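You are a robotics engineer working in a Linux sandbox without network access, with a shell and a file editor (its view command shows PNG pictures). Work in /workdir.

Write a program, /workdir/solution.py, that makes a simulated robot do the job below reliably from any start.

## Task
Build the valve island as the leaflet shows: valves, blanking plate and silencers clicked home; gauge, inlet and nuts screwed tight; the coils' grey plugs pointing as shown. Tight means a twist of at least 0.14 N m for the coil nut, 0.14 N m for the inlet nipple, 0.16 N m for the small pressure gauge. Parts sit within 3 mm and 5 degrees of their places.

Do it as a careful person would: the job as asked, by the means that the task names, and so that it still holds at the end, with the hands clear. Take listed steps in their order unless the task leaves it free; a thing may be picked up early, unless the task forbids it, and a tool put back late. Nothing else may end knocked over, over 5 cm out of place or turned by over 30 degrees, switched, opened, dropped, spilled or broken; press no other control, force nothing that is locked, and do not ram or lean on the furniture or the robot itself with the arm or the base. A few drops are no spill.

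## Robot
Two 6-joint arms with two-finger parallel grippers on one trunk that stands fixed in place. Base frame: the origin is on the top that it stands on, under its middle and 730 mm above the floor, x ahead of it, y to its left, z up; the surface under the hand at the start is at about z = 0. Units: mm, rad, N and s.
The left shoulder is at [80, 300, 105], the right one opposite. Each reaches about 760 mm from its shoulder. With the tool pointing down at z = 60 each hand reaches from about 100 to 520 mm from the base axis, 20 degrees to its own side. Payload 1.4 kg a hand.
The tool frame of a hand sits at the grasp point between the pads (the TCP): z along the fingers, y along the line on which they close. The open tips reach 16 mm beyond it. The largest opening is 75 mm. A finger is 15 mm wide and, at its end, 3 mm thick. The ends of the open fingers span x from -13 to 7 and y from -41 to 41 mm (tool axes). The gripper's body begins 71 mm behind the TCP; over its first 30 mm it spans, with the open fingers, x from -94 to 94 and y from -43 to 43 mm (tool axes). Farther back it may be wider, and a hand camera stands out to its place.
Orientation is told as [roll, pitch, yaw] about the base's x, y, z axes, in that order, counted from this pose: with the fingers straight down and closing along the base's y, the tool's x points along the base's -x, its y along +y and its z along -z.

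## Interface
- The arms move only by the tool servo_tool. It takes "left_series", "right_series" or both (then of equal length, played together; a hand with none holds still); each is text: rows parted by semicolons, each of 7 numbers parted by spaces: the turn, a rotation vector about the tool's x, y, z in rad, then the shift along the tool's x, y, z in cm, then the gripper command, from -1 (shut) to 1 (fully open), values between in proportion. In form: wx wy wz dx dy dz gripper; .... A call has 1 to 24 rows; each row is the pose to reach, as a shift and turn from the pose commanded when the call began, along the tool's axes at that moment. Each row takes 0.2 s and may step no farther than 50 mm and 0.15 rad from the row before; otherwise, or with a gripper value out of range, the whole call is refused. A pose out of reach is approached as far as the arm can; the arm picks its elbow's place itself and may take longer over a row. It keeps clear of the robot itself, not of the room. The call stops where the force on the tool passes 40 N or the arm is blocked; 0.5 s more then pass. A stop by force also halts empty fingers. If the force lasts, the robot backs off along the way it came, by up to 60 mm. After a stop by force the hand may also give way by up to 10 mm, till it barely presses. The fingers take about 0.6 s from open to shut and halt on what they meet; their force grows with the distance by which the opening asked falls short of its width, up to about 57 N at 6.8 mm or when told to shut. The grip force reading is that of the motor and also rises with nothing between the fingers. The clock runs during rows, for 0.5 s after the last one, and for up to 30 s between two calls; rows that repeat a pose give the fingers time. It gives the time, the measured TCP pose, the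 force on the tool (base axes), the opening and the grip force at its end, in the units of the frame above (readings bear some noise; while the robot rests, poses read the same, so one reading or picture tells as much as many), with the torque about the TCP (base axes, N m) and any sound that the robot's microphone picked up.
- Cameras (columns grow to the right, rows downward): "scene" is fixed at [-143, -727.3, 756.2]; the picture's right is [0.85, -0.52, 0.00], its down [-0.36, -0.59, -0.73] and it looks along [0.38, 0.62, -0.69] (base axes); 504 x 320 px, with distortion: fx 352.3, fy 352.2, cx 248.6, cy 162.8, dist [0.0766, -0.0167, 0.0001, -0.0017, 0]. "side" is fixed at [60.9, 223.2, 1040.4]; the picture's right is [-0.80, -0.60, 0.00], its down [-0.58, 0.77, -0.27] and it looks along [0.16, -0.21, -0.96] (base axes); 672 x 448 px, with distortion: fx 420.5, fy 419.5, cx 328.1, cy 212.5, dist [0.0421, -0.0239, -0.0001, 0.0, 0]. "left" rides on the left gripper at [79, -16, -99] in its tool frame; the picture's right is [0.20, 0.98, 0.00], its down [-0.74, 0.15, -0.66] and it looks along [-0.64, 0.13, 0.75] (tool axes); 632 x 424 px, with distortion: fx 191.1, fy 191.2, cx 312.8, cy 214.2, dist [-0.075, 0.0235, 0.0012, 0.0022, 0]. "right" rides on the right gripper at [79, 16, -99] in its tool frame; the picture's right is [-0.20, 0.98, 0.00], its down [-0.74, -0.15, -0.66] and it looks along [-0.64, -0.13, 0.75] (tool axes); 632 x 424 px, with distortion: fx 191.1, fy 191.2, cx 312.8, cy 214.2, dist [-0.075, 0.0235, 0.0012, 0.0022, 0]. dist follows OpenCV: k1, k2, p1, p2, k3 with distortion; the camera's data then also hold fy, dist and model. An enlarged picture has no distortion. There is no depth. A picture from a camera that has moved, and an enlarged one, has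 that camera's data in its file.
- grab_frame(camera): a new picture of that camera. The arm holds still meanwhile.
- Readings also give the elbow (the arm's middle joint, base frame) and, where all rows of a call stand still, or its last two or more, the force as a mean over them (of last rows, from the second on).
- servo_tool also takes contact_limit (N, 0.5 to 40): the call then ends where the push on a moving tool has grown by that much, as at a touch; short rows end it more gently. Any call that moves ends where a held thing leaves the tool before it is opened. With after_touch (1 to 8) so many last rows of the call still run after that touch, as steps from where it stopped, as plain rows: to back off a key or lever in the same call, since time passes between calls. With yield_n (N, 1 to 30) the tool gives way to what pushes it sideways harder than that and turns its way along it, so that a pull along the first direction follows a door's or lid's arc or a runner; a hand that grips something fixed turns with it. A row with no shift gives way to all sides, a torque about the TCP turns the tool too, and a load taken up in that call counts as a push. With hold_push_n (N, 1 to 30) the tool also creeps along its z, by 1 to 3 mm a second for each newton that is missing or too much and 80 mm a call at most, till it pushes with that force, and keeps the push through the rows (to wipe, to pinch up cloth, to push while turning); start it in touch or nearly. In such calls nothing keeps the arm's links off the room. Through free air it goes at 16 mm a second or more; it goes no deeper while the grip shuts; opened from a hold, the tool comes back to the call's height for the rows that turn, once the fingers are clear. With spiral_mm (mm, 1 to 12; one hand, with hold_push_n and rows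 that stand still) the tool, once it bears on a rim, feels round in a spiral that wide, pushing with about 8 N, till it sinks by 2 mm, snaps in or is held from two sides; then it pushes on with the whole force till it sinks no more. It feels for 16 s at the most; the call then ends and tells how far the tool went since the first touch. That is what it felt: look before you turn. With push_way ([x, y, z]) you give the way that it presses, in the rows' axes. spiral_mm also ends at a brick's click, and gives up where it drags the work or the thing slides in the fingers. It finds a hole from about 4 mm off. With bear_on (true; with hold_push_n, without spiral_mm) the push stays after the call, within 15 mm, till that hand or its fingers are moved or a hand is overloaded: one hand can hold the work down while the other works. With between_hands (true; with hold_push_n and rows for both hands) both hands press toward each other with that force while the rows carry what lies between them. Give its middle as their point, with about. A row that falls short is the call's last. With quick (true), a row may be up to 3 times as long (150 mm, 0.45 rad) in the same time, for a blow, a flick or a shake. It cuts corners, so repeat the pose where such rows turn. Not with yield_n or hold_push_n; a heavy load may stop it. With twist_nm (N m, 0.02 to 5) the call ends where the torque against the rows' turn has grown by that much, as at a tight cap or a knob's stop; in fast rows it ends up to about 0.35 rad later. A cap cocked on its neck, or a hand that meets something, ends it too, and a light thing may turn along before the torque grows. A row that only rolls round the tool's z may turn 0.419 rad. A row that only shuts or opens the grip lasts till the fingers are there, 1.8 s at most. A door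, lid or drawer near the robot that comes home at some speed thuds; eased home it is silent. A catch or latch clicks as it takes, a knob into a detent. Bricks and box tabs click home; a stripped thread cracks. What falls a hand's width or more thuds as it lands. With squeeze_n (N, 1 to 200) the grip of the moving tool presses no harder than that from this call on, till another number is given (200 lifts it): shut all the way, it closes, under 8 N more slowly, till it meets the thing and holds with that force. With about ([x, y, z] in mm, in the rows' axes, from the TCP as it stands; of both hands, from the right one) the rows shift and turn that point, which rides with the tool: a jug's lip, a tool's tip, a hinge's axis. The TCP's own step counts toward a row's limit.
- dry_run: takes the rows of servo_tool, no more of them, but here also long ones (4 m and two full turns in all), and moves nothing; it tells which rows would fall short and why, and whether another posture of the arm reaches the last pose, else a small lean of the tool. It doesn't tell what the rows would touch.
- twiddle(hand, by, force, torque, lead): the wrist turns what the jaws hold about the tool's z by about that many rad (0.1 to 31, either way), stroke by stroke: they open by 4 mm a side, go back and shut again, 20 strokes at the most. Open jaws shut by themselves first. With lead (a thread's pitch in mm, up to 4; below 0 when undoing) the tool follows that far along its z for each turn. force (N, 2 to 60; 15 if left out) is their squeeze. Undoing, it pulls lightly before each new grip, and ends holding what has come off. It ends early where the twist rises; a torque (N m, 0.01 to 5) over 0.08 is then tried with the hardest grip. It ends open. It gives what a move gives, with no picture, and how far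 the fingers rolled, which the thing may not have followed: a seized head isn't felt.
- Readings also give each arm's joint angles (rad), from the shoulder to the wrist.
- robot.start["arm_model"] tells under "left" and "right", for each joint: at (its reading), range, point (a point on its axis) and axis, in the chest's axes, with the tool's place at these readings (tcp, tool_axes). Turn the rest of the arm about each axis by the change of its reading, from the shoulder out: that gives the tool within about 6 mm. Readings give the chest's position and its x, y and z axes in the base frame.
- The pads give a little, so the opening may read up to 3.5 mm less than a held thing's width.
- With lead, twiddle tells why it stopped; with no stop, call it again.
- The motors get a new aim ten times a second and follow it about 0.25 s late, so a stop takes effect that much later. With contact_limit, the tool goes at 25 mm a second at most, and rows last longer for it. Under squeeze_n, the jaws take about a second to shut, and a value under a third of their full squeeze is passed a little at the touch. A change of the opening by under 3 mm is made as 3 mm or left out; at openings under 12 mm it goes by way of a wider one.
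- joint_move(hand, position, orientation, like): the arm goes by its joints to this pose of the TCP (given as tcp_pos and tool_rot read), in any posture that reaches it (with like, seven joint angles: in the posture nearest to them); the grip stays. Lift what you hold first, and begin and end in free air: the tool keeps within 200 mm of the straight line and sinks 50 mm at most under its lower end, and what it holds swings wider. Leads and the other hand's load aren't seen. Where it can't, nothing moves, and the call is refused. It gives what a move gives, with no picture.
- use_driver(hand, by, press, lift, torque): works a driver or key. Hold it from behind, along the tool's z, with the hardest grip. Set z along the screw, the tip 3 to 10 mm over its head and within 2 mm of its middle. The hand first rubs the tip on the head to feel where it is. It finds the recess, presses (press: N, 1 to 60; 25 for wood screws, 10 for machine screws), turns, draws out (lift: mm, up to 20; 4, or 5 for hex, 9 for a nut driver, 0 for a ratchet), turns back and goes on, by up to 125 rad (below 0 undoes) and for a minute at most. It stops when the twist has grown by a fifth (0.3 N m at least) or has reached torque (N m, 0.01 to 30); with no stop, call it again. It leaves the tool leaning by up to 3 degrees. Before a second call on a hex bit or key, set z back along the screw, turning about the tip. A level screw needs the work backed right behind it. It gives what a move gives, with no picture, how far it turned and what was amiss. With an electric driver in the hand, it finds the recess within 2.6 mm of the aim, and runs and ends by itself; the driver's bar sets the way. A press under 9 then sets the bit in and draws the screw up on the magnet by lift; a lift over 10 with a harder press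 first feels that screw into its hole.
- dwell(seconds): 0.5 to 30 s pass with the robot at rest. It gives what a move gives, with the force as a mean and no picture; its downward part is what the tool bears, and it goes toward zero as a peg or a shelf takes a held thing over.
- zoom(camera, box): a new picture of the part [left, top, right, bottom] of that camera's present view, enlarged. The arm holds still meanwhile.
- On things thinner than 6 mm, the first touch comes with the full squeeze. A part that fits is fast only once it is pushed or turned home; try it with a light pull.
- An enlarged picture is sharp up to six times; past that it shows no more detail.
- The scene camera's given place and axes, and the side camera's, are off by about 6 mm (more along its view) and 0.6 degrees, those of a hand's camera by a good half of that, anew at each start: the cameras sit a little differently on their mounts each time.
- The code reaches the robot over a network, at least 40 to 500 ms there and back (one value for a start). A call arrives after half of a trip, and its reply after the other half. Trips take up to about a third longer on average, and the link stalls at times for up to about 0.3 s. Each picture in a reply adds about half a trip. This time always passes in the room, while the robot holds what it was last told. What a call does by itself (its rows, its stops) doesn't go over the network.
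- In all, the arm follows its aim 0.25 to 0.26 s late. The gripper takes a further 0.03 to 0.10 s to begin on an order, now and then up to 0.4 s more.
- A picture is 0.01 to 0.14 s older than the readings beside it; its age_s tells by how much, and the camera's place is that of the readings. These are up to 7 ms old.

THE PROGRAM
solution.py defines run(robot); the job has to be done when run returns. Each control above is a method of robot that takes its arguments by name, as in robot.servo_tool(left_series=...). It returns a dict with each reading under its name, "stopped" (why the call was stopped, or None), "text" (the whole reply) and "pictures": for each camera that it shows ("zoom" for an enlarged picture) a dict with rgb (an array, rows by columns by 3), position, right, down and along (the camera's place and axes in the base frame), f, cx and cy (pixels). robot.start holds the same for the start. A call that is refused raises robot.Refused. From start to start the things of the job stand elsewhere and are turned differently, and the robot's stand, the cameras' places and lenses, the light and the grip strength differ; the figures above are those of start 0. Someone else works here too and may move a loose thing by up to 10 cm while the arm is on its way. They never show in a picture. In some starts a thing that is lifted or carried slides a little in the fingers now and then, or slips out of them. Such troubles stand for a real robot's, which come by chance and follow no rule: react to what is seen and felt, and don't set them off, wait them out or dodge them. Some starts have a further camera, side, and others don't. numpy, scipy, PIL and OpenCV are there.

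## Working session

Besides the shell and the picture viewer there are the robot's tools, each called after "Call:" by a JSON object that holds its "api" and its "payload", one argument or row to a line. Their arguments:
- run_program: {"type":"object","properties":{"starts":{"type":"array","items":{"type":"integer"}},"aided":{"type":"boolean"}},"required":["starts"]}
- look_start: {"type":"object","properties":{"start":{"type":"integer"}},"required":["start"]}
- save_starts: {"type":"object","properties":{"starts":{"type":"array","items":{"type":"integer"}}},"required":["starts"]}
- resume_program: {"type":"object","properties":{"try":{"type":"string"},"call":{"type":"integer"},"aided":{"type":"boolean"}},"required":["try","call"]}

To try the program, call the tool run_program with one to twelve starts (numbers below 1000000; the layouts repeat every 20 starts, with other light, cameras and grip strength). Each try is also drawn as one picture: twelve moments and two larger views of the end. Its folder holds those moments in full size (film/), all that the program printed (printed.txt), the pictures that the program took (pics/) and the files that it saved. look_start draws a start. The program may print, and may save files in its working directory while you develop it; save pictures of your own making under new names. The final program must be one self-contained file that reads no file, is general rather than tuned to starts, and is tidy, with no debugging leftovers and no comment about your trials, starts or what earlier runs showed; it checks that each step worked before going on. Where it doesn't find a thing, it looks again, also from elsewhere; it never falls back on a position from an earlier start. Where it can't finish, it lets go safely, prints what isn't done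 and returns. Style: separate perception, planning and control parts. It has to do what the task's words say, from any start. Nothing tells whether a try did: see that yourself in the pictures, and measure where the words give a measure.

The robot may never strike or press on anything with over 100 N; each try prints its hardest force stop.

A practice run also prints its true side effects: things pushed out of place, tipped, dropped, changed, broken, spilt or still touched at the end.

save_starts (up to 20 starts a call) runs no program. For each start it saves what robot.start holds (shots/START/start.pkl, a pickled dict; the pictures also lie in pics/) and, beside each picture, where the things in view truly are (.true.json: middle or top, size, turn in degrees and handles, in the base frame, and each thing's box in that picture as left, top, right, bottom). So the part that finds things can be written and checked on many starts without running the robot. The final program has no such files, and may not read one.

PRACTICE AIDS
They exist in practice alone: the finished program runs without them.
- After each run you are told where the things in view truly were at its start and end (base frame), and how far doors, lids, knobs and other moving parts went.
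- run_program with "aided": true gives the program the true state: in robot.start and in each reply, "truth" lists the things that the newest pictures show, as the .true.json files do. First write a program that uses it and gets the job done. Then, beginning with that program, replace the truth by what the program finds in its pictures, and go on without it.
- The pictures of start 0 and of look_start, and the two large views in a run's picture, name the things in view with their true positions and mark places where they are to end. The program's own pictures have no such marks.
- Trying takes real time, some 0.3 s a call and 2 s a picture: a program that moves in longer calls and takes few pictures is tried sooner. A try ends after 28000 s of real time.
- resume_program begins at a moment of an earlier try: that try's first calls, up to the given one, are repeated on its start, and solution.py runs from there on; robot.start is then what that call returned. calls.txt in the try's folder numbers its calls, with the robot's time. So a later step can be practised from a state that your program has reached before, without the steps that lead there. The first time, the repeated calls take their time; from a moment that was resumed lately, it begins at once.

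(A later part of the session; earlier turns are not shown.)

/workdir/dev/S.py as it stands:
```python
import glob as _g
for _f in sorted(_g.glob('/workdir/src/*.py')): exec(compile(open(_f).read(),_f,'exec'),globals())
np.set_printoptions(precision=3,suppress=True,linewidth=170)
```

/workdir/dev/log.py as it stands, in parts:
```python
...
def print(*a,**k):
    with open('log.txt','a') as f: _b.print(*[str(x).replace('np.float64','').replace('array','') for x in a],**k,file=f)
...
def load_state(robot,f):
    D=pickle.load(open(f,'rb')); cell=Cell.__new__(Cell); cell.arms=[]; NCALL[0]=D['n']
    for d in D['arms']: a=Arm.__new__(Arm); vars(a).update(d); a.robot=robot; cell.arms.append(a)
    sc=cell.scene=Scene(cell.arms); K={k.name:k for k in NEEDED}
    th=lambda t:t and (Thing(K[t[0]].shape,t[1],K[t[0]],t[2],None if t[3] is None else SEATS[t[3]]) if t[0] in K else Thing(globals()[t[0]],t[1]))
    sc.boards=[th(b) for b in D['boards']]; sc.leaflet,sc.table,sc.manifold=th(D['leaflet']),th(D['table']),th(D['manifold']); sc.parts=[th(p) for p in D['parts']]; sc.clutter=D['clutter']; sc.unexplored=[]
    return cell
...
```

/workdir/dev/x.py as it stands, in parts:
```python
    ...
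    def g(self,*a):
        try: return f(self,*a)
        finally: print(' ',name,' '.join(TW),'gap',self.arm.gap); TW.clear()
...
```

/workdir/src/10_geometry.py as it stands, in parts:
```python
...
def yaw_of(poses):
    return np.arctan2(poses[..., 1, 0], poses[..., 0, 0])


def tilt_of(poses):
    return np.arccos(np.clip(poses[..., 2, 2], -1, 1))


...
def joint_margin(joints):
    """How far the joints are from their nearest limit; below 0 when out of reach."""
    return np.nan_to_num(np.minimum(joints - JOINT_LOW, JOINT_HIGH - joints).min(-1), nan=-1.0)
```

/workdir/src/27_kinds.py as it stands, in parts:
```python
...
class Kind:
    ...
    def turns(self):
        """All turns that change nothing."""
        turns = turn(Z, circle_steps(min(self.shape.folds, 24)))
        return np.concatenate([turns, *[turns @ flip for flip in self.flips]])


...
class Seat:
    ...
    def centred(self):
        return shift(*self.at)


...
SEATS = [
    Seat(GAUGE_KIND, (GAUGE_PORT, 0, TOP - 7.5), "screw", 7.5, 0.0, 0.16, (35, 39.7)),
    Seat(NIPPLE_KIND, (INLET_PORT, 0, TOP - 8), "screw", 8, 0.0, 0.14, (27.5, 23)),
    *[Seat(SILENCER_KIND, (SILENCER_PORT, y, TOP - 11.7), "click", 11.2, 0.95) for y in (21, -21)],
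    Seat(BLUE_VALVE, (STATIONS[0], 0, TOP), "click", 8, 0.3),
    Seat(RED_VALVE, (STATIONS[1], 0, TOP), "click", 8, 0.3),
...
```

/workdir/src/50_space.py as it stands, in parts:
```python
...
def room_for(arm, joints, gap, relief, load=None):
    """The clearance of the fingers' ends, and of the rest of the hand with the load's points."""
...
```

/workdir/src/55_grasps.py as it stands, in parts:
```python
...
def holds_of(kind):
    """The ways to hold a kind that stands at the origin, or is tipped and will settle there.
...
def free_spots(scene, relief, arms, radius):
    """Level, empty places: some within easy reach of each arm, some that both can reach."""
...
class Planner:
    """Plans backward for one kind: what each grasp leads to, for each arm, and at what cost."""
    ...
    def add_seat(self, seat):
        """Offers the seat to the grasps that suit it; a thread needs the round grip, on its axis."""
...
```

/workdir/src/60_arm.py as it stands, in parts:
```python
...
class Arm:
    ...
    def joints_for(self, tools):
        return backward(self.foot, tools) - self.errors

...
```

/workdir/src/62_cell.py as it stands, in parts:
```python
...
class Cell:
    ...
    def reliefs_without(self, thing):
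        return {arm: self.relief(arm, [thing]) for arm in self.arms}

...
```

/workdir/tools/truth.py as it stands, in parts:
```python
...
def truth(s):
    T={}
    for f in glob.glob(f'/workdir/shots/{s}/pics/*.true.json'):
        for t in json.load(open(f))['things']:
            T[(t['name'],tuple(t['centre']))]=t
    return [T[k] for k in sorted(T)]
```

```bash
cd /workdir && cat dev/log.py dev/x.py dev/e8.py dev/e5.py dev/res.sh dev/pt.py dev/both.sh dev/top.py dev/t6.py
```

```text
import pickle, time, os, sys
sys.path.insert(0,'/workdir/tools')
import builtins as _b
T0=time.time(); NCALL=[0]; LOG=[]
def print(*a,**k):
    with open('log.txt','a') as f: _b.print(*[str(x).replace('np.float64','').replace('array','') for x in a],**k,file=f)
np.set_printoptions(precision=2,suppress=True,linewidth=190)
class Counted:
    def __init__(s,r): s._r=r; s.start=r.start; s.Refused=r.Refused
    def __getattr__(s,n):
        def f(**k):
            NCALL[0]+=1; return getattr(s._r,n)(**k)
        return f
_shoot=Arm.shoot
def shoot(self,*a,**k):
    P=_shoot(self,*a,**k); P.n=NCALL[0]
    d=dict(P.data); d['rgb']=cv2.imencode('.jpg',P.rgb[...,::-1],[1,95])[1]
    LOG.append(dict(n=P.n,by=sys._getframe(1).f_code.co_name,hand=self.hand,pic=d,joints=P.joints,gap=self.gap,camera=P.camera,gains=self.gains,mount=self.mount)); return P
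Arm.shoot=shoot
def dump(name='pics.pkl'): pickle.dump(LOG,open(name,'wb'))
def kname(t): return t.kind.name if t.kind else {id(MANIFOLD):'MANIFOLD',id(VALVE_BOARD):'VALVE_BOARD',id(FITTINGS_BOARD):'FITTINGS_BOARD',id(LEAFLET):'LEAFLET',id(TABLE_TOP):'TABLE_TOP'}[id(t.shape)]
def save_state(cell,name):
    sc=cell.scene; th=lambda t:t and (kname(t),t.place,t.state,SEATS.index(t.seat) if t.seat else None)
    pickle.dump(dict(n=NCALL[0],arms=[{k:v for k,v in vars(a).items() if k not in('robot',)} for a in cell.arms],boards=[th(b) for b in sc.boards],leaflet=th(sc.leaflet),table=th(sc.table),manifold=th(sc.manifold),parts=[th(p) for p in sc.parts],clutter=sc.clutter),open(name+'.st','wb'))
    print('[state',name,'call',NCALL[0],'t',round(time.time()-T0),']')
def load_state(robot,f):
    D=pickle.load(open(f,'rb')); cell=Cell.__new__(Cell); cell.arms=[]; NCALL[0]=D['n']
    for d in D['arms']: a=Arm.__new__(Arm); vars(a).update(d); a.robot=robot; cell.arms.append(a)
    sc=cell.scene=Scene(cell.arms); K={k.name:k for k in NEEDED}
    th=lambda t:t and (Thing(K[t[0]].shape,t[1],K[t[0]],t[2],None if t[3] is None else SEATS[t[3]]) if t[0] in K else Thing(globals()[t[0]],t[1]))
    sc.boards=[th(b) for b in D['boards']]; sc.leaflet,sc.table,sc.manifold=th(D['leaflet']),th(D['table']),th(D['manifold']); sc.parts=[th(p) for p in D['parts']]; sc.clutter=D['clutter']; sc.unexplored=[]
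    return cell
def start_no(): return int(os.getcwd().split('start')[-1].split('_')[0])
def mid(p): return carry(p.place,(p.shape.corners.min(0)+p.shape.corners.max(0))/2)
def check_found(sc):
    from truth import truth
    used=set(); E=[]
    for t in truth(start_no()%20):
        if max(t['size'])>100: continue
        c=[p for p in sc.parts if p.kind.name.split()[-1] in t['name'].split()[-1] and norm(mid(p)-t['centre'])<14]
        if not c: print('   MISS',t['name'],t['centre'],t['tilt']); continue
        p=c[0]; used.add(id(p)); dt=np.degrees(tilt_of(p.place))-t['tilt']; E.append(mid(p)-t['centre'])
        if p.kind is NUT_KIND: dt=min(abs(dt),abs(180-np.degrees(tilt_of(p.place))-t['tilt']))
        if abs(dt)>8: print('   TILT',t['name'],t['centre'],t['tilt'],round(dt))
    for p in sc.parts:
        if id(p) not in used: print('   FALSE',p.kind.name,mid(p))
    print('   found',len(sc.parts),'err',np.mean(E,0),np.abs(E-np.mean(E,0)).max(0))
def show(tag,P,things):
    im=np.ascontiguousarray(P.rgb[...,::-1])
    for n,(sh,place) in enumerate(things):
        C=inverse(P.camera)@place; Q=carry(C,sh.points[sh.visible_edges(inverse(C)[:3,3])]); Q=Q[Q[:,2]>10]
        for u,v in P.pixels(Q):
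            if abs(u)<5000 and abs(v)<5000: cv2.circle(im,(int(round(u*16)),int(round(v*16))),12,((255,0,255),(0,255,255),(255,255,0))[min(n,2)],-1,cv2.LINE_AA,4)
    os.makedirs('s',exist_ok=True); cv2.imwrite('s/%04d_%s.jpg'%(P.n,tag),im)
def said(r):
    import re
    return ' | '.join(l for l in r['text'].split('\n') if not re.match(r'(time_s|left_|right_|chest)',l))[:300]
_refit=Scene.refit
def refit(self,part,pictures,twins=False):
    f=_refit(self,part,pictures,twins)
    if len(pictures)==1: show('refit',pictures[0],[(part.shape,f.place)]); print('  refit',round(f.share,2),round(f.colour,2),carry(f.place,part.shape.centre)-part.centre,'up %.1f'%support_gap(part.shape,f.place,Relief([*self.furniture,self.manifold])),round(float(part.shape.apart(part.place,f.place)),1))
    return f
Scene.refit=refit
def heard(arm):
    import re
    t=' | '.join(l for l in arm.reply['text'].split('\n') if not re.match(r'(time_s|left_|right_|chest|(left|right) joints allow)',l)); return t[:200]

_pu=Fitter.push
def pu(self,f):
    r=_pu(self,f); TW.append('%d%s'%(f,heard(self.arm))); return r
Fitter.push=pu
_go=Cell.go
def go(self,arm,joints,relief,load=None):
    try: return _go(self,arm,joints,relief,load)
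    except Setback as e:
        print('  GO FAILED',e,arm.hand,arm.aim,joints,'by',sys._getframe(1).f_code.co_name); save_state(self,'go'); pickle.dump((arm.hand,joints,load),open('go.pkl','wb')); raise
Cell.go=go

_sight=Fitter.sight
def fsight(self):
    w=self.standing[:3,3]; r=_sight(self); TW.append('(%.1f %.1f %.1f)'%tuple(r)); return r
Fitter.sight=fsight
_fi=Scene.fit_island
def fi(self,P):
    f=_fi(self,P); show('sight',P,[*self.having('held'),(island_with(tuple(p.seat for p in self.having('fitted'))),f.place)])
    if f.share<.6: print('  island',round(f.share,2))
    return f
Scene.fit_island=fi
_see=Handler.see_held
def see_held(self,move,P):
    g=move.grasp.copy(); f=_see(self,move,P); d=carry(inverse(move.grasp),move.part.shape.centre)-carry(inverse(g),move.part.shape.centre); a=np.degrees(between(g,move.grasp)[3:])
    if f.share<.58 or norm(d)>3.5 or norm(a)>3.5: print('  held',round(f.share,2),d,a)
    return f
Handler.see_held=see_held
TW=[]
_tw=Fitter.twist
def tw(self,tool,a):
    r=_tw(self,tool,a); TW.append('%.1f:%.2f%s'%(a,self.arm.moment[2],heard(self.arm))); return r
Fitter.twist=tw
def logged(cls,name):
    f=getattr(cls,name)
    def g(self,*a):
        try: return f(self,*a)
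        finally: print(' ',name,' '.join(TW),'gap',self.arm.gap); TW.clear()
    setattr(cls,name,g)
logged(Fitter,'run_down'); logged(Fitter,'tighten'); logged(Fitter,'enter'); logged(Fitter,'click_in'); logged(Fitter,'slide_on')

_nm=Job.next_move
def nm(self,seat):
    t=time.time(); m=_nm(self,seat)
    if m: print('plan',seat.kind.name,m.arm.hand,'SEAT' if m.seat else 'stage %s'%m.rest[:3,3].round(),round(m.cost,1),m.width,np.degrees([np.pi-tilt_of(m.part.place@m.grasp),np.pi-tilt_of(m.goal@m.grasp)]).round(),m.part.centre.round(),'t%.0f'%(time.time()-t))
    return m
Job.next_move=nm
_fill=Job.fill
def fill(self,seat):
    _fill(self,seat); save_state(self.cell,'s%d'%SEATS.index(seat))
Job.fill=fill
def guarded(f):
    try: f()
    except Exception as e:
        import traceback; print(traceback.format_exc()[-600:])
    finally: dump()
def run(robot):
    robot=Counted(robot); cell=load_state(robot,open('/workdir/dev/state.txt').read().strip()); guarded(Job(cell).build)
def run(robot):
    robot=Counted(robot); cell=Cell(robot)
    try:
        cell.explore(); check_found(cell.scene); save_state(cell,'a')
    finally: dump()
# usage: res.sh 022_start30 s2   -> builds the resume program and tells the call number
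echo /workdir/runs/$1/$2.st > /workdir/dev/state.txt; cd /workdir; python build.py dev/log.py dev/x.py dev/e8.py; grep "state $2 " runs/$1/log.txt | tail -1
"""offline planner test on saved states"""
import sys; sys.path[:0]=['dev']
from D import *
exec(open('dev/log.py').read().replace("def print(","def _print("))
def state(f):
    cell=load_state(None,sorted(glob.glob(f'runs/*_start{f}/a.st'))[-1]); sc=cell.scene
    for p in sc.parts: sc.lay(p,p.place)
    return cell
def berth(cell):
    sc=cell.scene; out=''
    for k in range(3):
        pl=plan_slide(sc,{a:cell.relief(a,[sc.manifold]) for a in cell.arms})
        if not pl: break
        sc.manifold.place=pl[2][-1]; out+=pl[0].hand[0]
    return out
if __name__=='__main__':
  for f in sys.argv[1:]:
    cell=state(f); sc=cell.scene; t0=time.time(); J=Job(cell); out=berth(cell)
    print(f,int(f)%20,out,sc.manifold.place[:2,3].round(),round(np.degrees(yaw_of(sc.manifold.place))),berth_costs(sc.manifold.place[None],sc,cell.arms).round(),end=' '); out=[]
    for seat in SEATS:
        o=seat.kind.name.split()[-1][:4]+':'; ok=False
        if not [p for p in sc.having('loose') if p.kind is seat.kind]: out.append(o+'MISSING'); continue
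        for k in range(6):
            m=J.next_move(seat)
            if not m: o+='NONE'; break
            o+='%s%s%.0f'%('' if m.part.kind is seat.kind else '*',m.arm.hand[0].upper() if m.seat else m.arm.hand[0],m.cost); sc.lay(m.part,m.rest)
            if m.seat: ok=True; break
        else: o+='FAIL'
        part=m.part if ok else [p for p in sc.having('loose') if p.kind is seat.kind][0]
        if not ok: save_state(cell,f'/tmp/f_{f}_{SEATS.index(seat)}')
        part.place=sc.manifold.place@seat.centred; part.state='fitted'; part.seat=seat
        if not ok or len(o)>13: out.append(o)
    print(' '.join(out),'t%.0f'%(time.time()-t0))
export OMP_NUM_THREADS=1 OPENBLAS_NUM_THREADS=1
(python $1 $2 > /tmp/o1 2>&1 & python $1 $3 > /tmp/o2 2>&1; wait); cat /tmp/o1 /tmp/o2 | sed 's/array//g; s/np.float..//g'
import sys; sys.path[:0]=['dev']
from pt import *
def top(cell,part=None,box=(-40,620,-640,640)):
    sc=cell.scene; R=Relief(sc.obstacles()); H=R.layers[0].reshape(R.SIZE); im=cv2.applyColorMap((np.sqrt(H.clip(0,120)/120)*255).astype(np.uint8),cv2.COLORMAP_VIRIDIS)
    for c in sc.clutter: cv2.circle(im,tuple(R.cells(c)[::-1].tolist()),0,(0,0,255),1)
    for a in cell.arms: cv2.circle(im,tuple(R.cells(a.foot)[::-1].tolist()),int(440/1.5),(200,200,200),1)
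    for p in ([part] if part else []):
        cv2.circle(im,tuple(R.cells(p.centre)[::-1].tolist()),22,(0,0,255),1); cv2.line(im,tuple(R.cells(p.centre)[::-1].tolist()),tuple(R.cells(p.centre+50*p.place[:3,2])[::-1].tolist()),(255,255,255),1)
    (x0,y0),(x1,y1)=R.cells(np.array([[box[0],box[2]],[box[1],box[3]]])); return np.ascontiguousarray(im[x0:x1,y0:y1][::-1,::-1])
if __name__=='__main__':
    ims=[]; L=[]
    for f in sys.argv[1:]:
        cell=load_state(None,f); seat=SEATS[int(f[:-3].split('_')[-1])]; p=[p for p in cell.scene.having('loose') if p.kind is seat.kind][0]
        ims.append(top(cell,p,(60,600,-640,100) if p.centre[1]<0 else (60,600,-100,640))); L.append(f[5:]+' tilt %.0f z %.0f'%(np.degrees(tilt_of(p.place)),p.centre[2]))
    sheet(ims,'/tmp/a.png',3,1.0,labels=L)
import sys; sys.path[:0]=['dev']
from pt import *
for f in sys.argv[1:]:
    cell=load_state(None,f); sc=cell.scene; seat=SEATS[int(f[:-3].split('_')[-1])]; B=[b for b in sc.boards if b.shape is FITTINGS_BOARD][0]
    pl=Planner(sc,seat.kind,cell.reliefs_without(None)); pl.add_seat(seat); n=lambda:[int(np.isfinite(pl.costs[a]).sum()) for a in cell.arms]; o=[n()]
    for k in range(3): pl.add_staging(); o.append(n())
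    print(f,'usable',o,len(pl.grasps.tools),'widths',np.unique(pl.grasps.widths[np.isfinite(pl.costs[cell.arms[1]])]))
    for p in sc.having('loose'):
        if p.kind is seat.kind:
            L=inverse(B.place)@p.place; print('  board frame',L[:3,3],L[:3,2],'x range',carry(L,p.shape.corners)[:,0].min(),carry(L,p.shape.corners)[:,0].max())
            g=pl.grasps; T=(p.place@p.kind.turns[:,None]@g.tools).reshape(-1,4,4); W=np.tile(g.widths,len(p.kind.turns))
            for a,R in cell.reliefs_without(p).items(): print('  ',a.hand,[dict(Counter(W[np.isfinite(strain(a,T,W,R,play=pl_))].tolist())) for pl_ in (5,2.5,1.5)])
```

```bash
cd /workdir && ls /tmp/f_*.st; ls runs/014_start52 runs/014_start33 | head -30; ls shots | head -50; cat tools/truth.py; python dev/t6.py /tmp/f_52_1.st /tmp/f_33_1.st /tmp/f_33_2.st /tmp/f_33_3.st 2>&1 | tail -20
```

```text
/tmp/f_33_1.st
/tmp/f_33_3.st
/tmp/f_52_1.st
runs/014_start33:
a.st
calls.txt
film
film.png
log.txt
pics
pics.pkl
printed.txt
solution.py

runs/014_start52:
a.st
calls.txt
film
film.png
log.txt
pics
pics.pkl
printed.txt
solution.py
0
1
10
11
12
13
14
15
16
17
18
19
2
3
4
5
6
7
8
9
import json,glob
def truth(s):
    T={}
    for f in glob.glob(f'/workdir/shots/{s}/pics/*.true.json'):
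        for t in json.load(open(f))['things']:
            T[(t['name'],tuple(t['centre']))]=t
    return [T[k] for k in sorted(T)]
/tmp/f_52_1.st usable [[22, 18], [372, 372], [732, 732], [732, 732]] 1392 widths [11.3  19.95 23.   41.6 ]
  board frame [ 23.66 -52.91  18.26] [ 0.24  0.97 -0.02] x range 15.93966857678786 38.74271191485578
   left [{}, {}, {}]
   right [{}, {}, {}]
/tmp/f_33_1.st usable [[22, 22], [372, 372], [726, 732], [732, 732]] 1392 widths [11.3  19.95 23.   41.6 ]
  board frame [ 22.54 -49.13  17.69] [0.24 0.97 0.02] x range 14.906615161259698 37.861088449612076
   left [{}, {}, {}]
   right [{}, {}, {}]
Traceback (most recent call last):
  File "/workdir/dev/t6.py", line 4, in <module>
    cell=load_state(None,f); sc=cell.scene; seat=SEATS[int(f[:-3].split('_')[-1])]; B=[b for b in sc.boards if b.shape is FITTINGS_BOARD][0]
  File "<string>", line 27, in load_state
FileNotFoundError: [Errno 2] No such file or directory: '/tmp/f_33_2.st'
```

```bash
cd /workdir && python dev/t6.py /tmp/f_33_3.st 2>&1 | tail; python dev/top.py /tmp/f_52_1.st /tmp/f_33_1.st /tmp/f_33_3.st; cat dev/D.py | head -80; python - <<'E'
import sys; sys.path.insert(0,'tools')
from truth import truth
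for s in range(20):
    T=truth(s); print(s,[(t['name'][:8],[round(c) for c in t['centre']],round(t['tilt'])) for t in T if 'nipple' in t['name'] or 'silencer' in t['name'] or 'gauge' in t['name']])
E
```

```text
/tmp/f_33_3.st usable [[154, 154], [154, 154], [154, 154], [154, 154]] 864 widths [14.85]
  board frame [ 56.03 119.34  12.84] [ 0.35  0.93 -0.12] x range 53.03542521428451 79.78639501089677
   left [{}, {}, {}]
   right [{14.85: 108}, {14.85: 108}, {14.85: 108}]
"""dev helpers"""
import sys,pickle,glob,time; sys.path[:0]=['/workdir/tools','/workdir/dev']
from S import *
import S as SRC
from sheet import sheet
from truth import truth
FOOT={'left':np.array([60,300,0.]),'right':np.array([60,-300,0.])}
def read_pose(r,h): return pose(Rotation.from_euler('xyz',r[h+'_tool_rot']).as_matrix(),r[h+'_tcp_pos'])@TOOL_DOWN
def cam_of(p):
    u,_,vt=np.linalg.svd(np.array([p['right'],p['down'],p['along']],float).T); return pose(u@vt,p['position'])
def load_old(pat):
    out=[]
    for f in sorted(glob.glob(pat)):
        D=pickle.load(open(f,'rb')); L=D['log']
        for l in L:
            l['run']=f; l['start']=D['start']
            if l['pic']['rgb'].ndim<3: l['pic']['rgb']=cv2.imdecode(l['pic']['rgb'],1)
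        for h in('left','right'):
            ls=[l for l in L if l['hand']==h]
            if not ls: continue
            g=white_balance([D['start']['pictures'][h]['rgb']]+[l['pic']['rgb'] for l in ls[:12]])
            for l in ls:
                l['P']=P=Picture(l['pic'],cam_of(l['pic']),g); l['T']=read_pose(l['r'],h); l['q']=backward(FOOT[h],l['T'])
                gap=l['r'][h+'_finger_gap']; P.in_front=[(Shape(finger_solids(gap),spacing=20),inverse(P.camera)@l['T'])]
        out+=L
    return out
def draw(P,things,k=1,im=None,cols=((255,0,255),(0,255,255),(255,255,0),(0,0,255))):
    if im is None: im=cv2.resize(np.ascontiguousarray(P.rgb[...,::-1]),None,fx=k,fy=k,interpolation=cv2.INTER_CUBIC)
    for n,(sh,place) in enumerate(things):
        C=inverse(P.camera)@place; i=sh.visible_edges(inverse(C)[:3,3]); Q=carry(C,sh.points[i]); Q=Q[Q[:,2]>10]
        for u,v in (P.pixels(Q)+.5)*k-.5:
            if abs(u)<5000 and abs(v)<5000: cv2.circle(im,(int(round(u*16)),int(round(v*16))),10,cols[n%len(cols)],-1,cv2.LINE_AA,4)
    return im
def around(P,point,im,half,k=1,out=300):
    C=carry(inverse(P.camera),point); u,v=(P.pixels(C)+.5)*k-.5; r=half*P.focal/max(C[2],20)*k
    M=np.array([[out/2/r,0,out/2-u*out/2/r],[0,out/2/r,out/2-v*out/2/r]]); return cv2.warpAffine(im,M,(out,out),flags=cv2.INTER_CUBIC)
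def bundle(make,par,views,widths=(.5,.3,.2,.15,.15),fixed=(),prior=None,verbose=True,free=True):
    """views: [picture, place, others]"""
    par=dict(par); names=[k for k in par if k not in fixed]; prior=information(20,.3) if prior is None else prior
    for w in widths:
        sh=make(par,None); dP=[]
        for k in names:
            q=dict(par); q[k]+=0.001; s2=make(q,sh.counts); dP.append((s2.points-sh.points)/0.001)
        dP=np.array(dP); n=len(names); terms=[EdgeMatch(sh,v[1],v[0],w,v[2]) for v in views]
        for t in terms:
            if t.length: t.rates=np.c_[t.rates,np.einsum('knj,nj->nk',dP[:,t.shown],t.pull)]
        d=[np.zeros(6) for v in views]; x=np.zeros(n)
        for _ in range(5):
            Hs=np.eye(n)/2**2; bs=-x/2**2; keep=[]; scs=[]
            for t,di in zip(terms,d):
                if not t.length: keep.append(None); continue
                H,b,m=t.equations(np.r_[di,x]); scs.append(m/t.length)
                A=np.linalg.inv(H[:6,:6]+prior); b[:6]-=prior@di; Hs+=H[6:,6:]-H[6:,:6]@A@H[:6,6:]; bs+=b[6:]-H[6:,:6]@A@b[:6]; keep.append((A,H[:6,6:],b[:6]))
            dx=np.linalg.solve(Hs,bs); x+=dx
            for di,kp in zip(d,keep):
                if kp: di+=kp[0]@(kp[2]-kp[1]@dx)
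        if free:
            for v,di in zip(views,d): v[1]=v[1]@as_pose(di)
        for k,xi in zip(names,x): par[k]+=xi
    if verbose: print(round(np.mean(scs),3),{k:round(float(par[k]),2) for k in names})
    return par
def load(pat):
    """new-style logs: pictures with calibrated cameras"""
    out=[]
    for f in sorted(glob.glob(pat)):
        D=pickle.load(open(f,'rb')); res=[l for l in D['log'] if l['tag']=='result'][-1]; L=[l for l in D['log'] if 'pic' in l]
        s=int(f.split('start')[1].split('/')[0])
        for l in L: l['pic']['rgb']=cv2.imdecode(l['pic']['rgb'],1)
        for i,h in enumerate(('left','right')):
            ls=[l for l in L if l['hand']==h]; g=white_balance([l['pic']['rgb'] for l in ls[:14]])
            for l in ls:
                l.update(run=f,s=s,res=res,i=i); l['q']=backward(FOOT[h],read_pose(l['r'],h)); l['T']=forward(FOOT[h],l['q']+res['errors'][i])
                l['P']=P=Picture(l['pic'],l['T']@res['mounts'][i],g); P.in_front=[(Shape(finger_solids(l['r'][h+'_finger_gap']),spacing=50),inverse(res['mounts'][i]))]
        out+=L
    return out
0 [('inlet ni', [411, -292, 12], 84), ('silencer', [303, -441, 17], 91), ('silencer', [395, -470, 17], 91), ('small pr', [430, -415, 27], 0)]
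1 [('inlet ni', [408, -520, 19], 90), ('silencer', [455, -437, 17], 91), ('silencer', [480, -299, 17], 91), ('small pr', [478, -383, 27], 0)]
2 [('inlet ni', [381, -476, 19], 90), ('silencer', [341, -411, 17], 91), ('silencer', [400, -384, 17], 91), ('small pr', [317, -353, 27], 0)]
3 [('inlet ni', [466, -285, 19], 90), ('silencer', [390, -216, 17], 91), ('silencer', [451, -237, 17], 91), ('small pr', [467, -390, 27], 0)]
4 [('inlet ni', [410, -368, 12], 81), ('silencer', [279, -334, 17], 91), ('silencer', [296, -382, 17], 91), ('small pr', [285, -438, 18], 21)]
5 [('inlet ni', [427, -238, 10], 90), ('silencer', [369, -349, 17], 91), ('silencer', [388, -390, 17], 92), ('small pr', [314, -122, 18], 180)]
6 [('inlet ni', [425, -276, 19], 90), ('silencer', [315, -352, 17], 91), ('silencer', [443, -358, 8], 91), ('small pr', [292, -414, 27], 0)]
7 [('inlet ni', [386, -380, 19], 90), ('silencer', [377, -319, 17], 91), ('silencer', [490, -306, 17], 91), ('small pr', [504, -425, 18], 0)]
8 [('inlet ni', [503, -232, 10], 90), ('silencer', [445, -292, 17], 91), ('silencer', [541, -418, 8], 91), ('small pr', [473, -191, 27], 0)]
9 [('inlet ni', [377, -211, 19], 90), ('silencer', [417, -195, 17], 91), ('silencer', [509, -293, 8], 91), ('small pr', [387, -342, 24], 47)]
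10 [('inlet ni', [338, -235, 19], 90), ('silencer', [422, -208, 17], 91), ('silencer', [450, -414, 17], 91), ('small pr', [286, -390, 27], 0)]
11 [('inlet ni', [499, -353, 19], 90), ('silencer', [352, -474, 17], 91), ('silencer', [379, -289, 17], 91), ('small pr', [500, -483, 27], 0)]
12 [('inlet ni', [392, -340, 19], 90), ('silencer', [384, -277, 17], 91), ('silencer', [411, -201, 17], 91), ('small pr', [463, -298, 27], 0)]
13 [('inlet ni', [293, -488, 19], 90), ('silencer', [302, -576, 17], 92), ('silencer', [320, -315, 10], 97), ('small pr', [374, -444, 27], 0)]
14 [('inlet ni', [390, -425, 19], 90), ('silencer', [465, -201, 17], 91), ('silencer', [466, -324, 17], 91), ('small pr', [487, -384, 27], 0)]
15 [('inlet ni', [422, -266, 19], 90), ('silencer', [253, -277, 17], 91), ('silencer', [303, -283, 17], 91), ('small pr', [288, -413, 20], 90)]
16 [('inlet ni', [292, -364, 19], 90), ('silencer', [279, -430, 17], 92), ('silencer', [359, -195, 16], 90), ('small pr', [432, -422, 27], 0)]
17 [('inlet ni', [369, -255, 19], 90), ('silencer', [444, -356, 17], 91), ('silencer', [458, -513, 8], 91), ('small pr', [362, -328, 27], 0)]
18 [('inlet ni', [325, -447, 19], 90), ('silencer', [382, -456, 17], 91), ('silencer', [540, -317, 8], 91), ('small pr', [529, -396, 20], 90)]
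19 [('inlet ni', [390, -338, 19], 90), ('silencer', [295, -500, 17], 91), ('silencer', [349, -353, 17], 91), ('small pr', [488, -474, 27], 0)]
```

View /tmp/a.png

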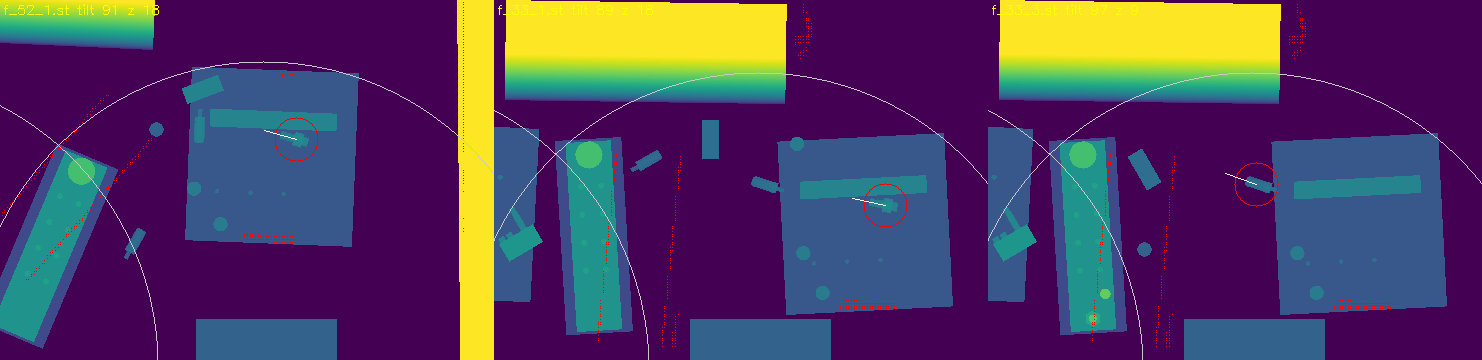

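```bash
cd /workdir && cat > /tmp/q.py <<'E'
import sys; sys.path[:0]=['dev']
from pt import *
cell=load_state(None,'/tmp/f_33_3.st'); sc=cell.scene; seat=SEATS[3]
pl=Planner(sc,seat.kind,cell.reliefs_without(None)); pl.add_seat(seat)
H=holds_of(seat.kind); g=pl.grasps
print(len(H[0]), free_spots(sc,next(iter(pl.reliefs.values())),pl.reliefs,seat.kind.shape.radius))
idx,num,tips,goals,rests,st=pl.stagings
print(len(idx),[np.isfinite(v).sum() for v in st.values()])
a=cell.arms[1]
lean=lambda i:np.degrees(np.pi-tilt_of(g.tools[i])).round()
print('seat leans',np.unique(lean(np.flatnonzero(np.isfinite(pl.costs[a])))))
print('hold leans',np.unique(lean(H[0][g.widths[H[0]]<20])))
print('stag leans',np.unique(lean(idx[g.widths[idx]<20])))
E
python /tmp/q.py
```

```text
176 [[ 390.  360.    0.]
 [ 390.  420.    0.]
 [ 435.  315.    0.]
 [ 195.  390.    0.]
 [ 435. -480.    0.]
 [ 435. -420.    0.]
 [ 390. -225.    0.]
 [ 405. -165.    0.]
 [ 150.  450.    0.]]
5872 [np.int64(3161), np.int64(2756)]
seat leans [ 0.  8. 15. 22. 30. 38. 45. 52.]
hold leans [ 45.  52.  60.  68.  75.  82.  90.  97.  98. 105. 112. 120. 127. 128. 135.]
stag leans [ 45.  52.  60.  68.  75.  82.  90.  97.  98. 105. 112. 120. 127. 128. 135.]
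```

```bash
cd /workdir && cat >> /tmp/q.py <<'E'
print('manifold',sc.manifold.place[:3,3],np.degrees(yaw_of(sc.manifold.place)))
hold=np.unique(H[0][(g.widths[H[0]]<20)&(lean(H[0])<55)])
for i in hold: print(i,lean(i),g.tools[i][:3,3],g.tools[i][:3,0],[round(pl.costs[a][i],1) for a in cell.arms])
i=hold[-1]
for a in cell.arms:
    T=sc.manifold.place@seat.centred@seat.kind.turns@g.tools[i]; q=a.joints_for(T); m=joint_margin(q); q=np.nan_to_num(q)
    e,r=room_for(a,q,22,pl.reliefs[a]); print(a.hand,'az',np.degrees(np.arctan2(-T[:,1,2],-T[:,0,2])).round()); print(m); print(e); print(r)
E
python /tmp/q.py | tail -n +14
```

```text
manifold [245. -50.   0.] -176.57065397325655
105 52.0 [-9.92  0.   37.61] [0.61 0.   0.79] [np.float64(inf), np.float64(inf)]
111 45.0 [-8.84  0.   38.84] [0.71 0.   0.71] [np.float64(inf), np.float64(inf)]
180 45.0 [ 8.84  0.   38.84] [-0.71  0.    0.71] [np.float64(inf), np.float64(inf)]
186 52.0 [ 9.92  0.   37.61] [-0.61  0.    0.79] [np.float64(inf), np.float64(inf)]
393 52.0 [-9.92  0.   46.61] [0.61 0.   0.79] [np.float64(inf), np.float64(inf)]
399 45.0 [-8.84  0.   47.84] [0.71 0.   0.71] [np.float64(inf), np.float64(inf)]
468 45.0 [ 8.84  0.   47.84] [-0.71  0.    0.71] [np.float64(inf), np.float64(inf)]
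474 52.0 [ 9.92  0.   46.61] [-0.61  0.    0.79] [np.float64(inf), np.float64(inf)]
left az [-177. -162. -147. -132. -117. -102.  -87.  -72.  -57.  -42.  -27.  -12.    3.   18.   33.   48.   63.   78.   93.  108.  123.  138.  153.  168.]
[ 0.37  0.02 -0.28 -0.59 -1.   -1.   -1.   -1.   -1.   -1.   -1.   -0.56 -0.26  0.05  0.4   0.38 -0.07 -0.48 -0.83 -1.04 -0.73 -0.38  0.04  0.48]
[-16.79 -16.79   3.91 -16.79  21.    21.    21.    21.    21.    21.    21.     9.01   9.01   9.01   9.01  10.14  12.    12.    12.    12.    12.    12.     7.5    3.91]
[-877.87 -869.92  -10.    -10.     21.     21.     21.     21.     21.     21.     21.    -12.26  -12.26  -13.66  -13.66  -13.66  -13.66   -5.89   10.54   10.54   12.   -870.11 -877.87
 -872.69]
right az [-177. -162. -147. -132. -117. -102.  -87.  -72.  -57.  -42.  -27.  -12.    3.   18.   33.   48.   63.   78.   93.  108.  123.  138.  153.  168.]
[ 0.6   0.37 -0.1  -0.55 -0.97 -0.81 -0.38  0.08  0.54  0.49  0.22 -0.   -0.18 -0.34 -0.46 -0.56 -0.61 -0.6  -0.53 -0.42 -0.28 -0.12  0.07  0.31]
[-16.79 -16.79   3.91 -16.79 -20.79 -20.79   3.   -20.79 -20.79   4.5    7.5    9.01   9.01   9.01   9.01  10.14  12.    12.    12.    12.    12.    12.     7.5    3.91]
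[-877.87 -869.92  -10.      2.51  -14.89    0.      4.5     1.5     0.    -12.26  -12.26  -12.26  -12.26  -13.66  -13.66  -13.66  -13.66  -10.    -10.    -10.    -10.   -870.11 -877.87
 -872.69]
```

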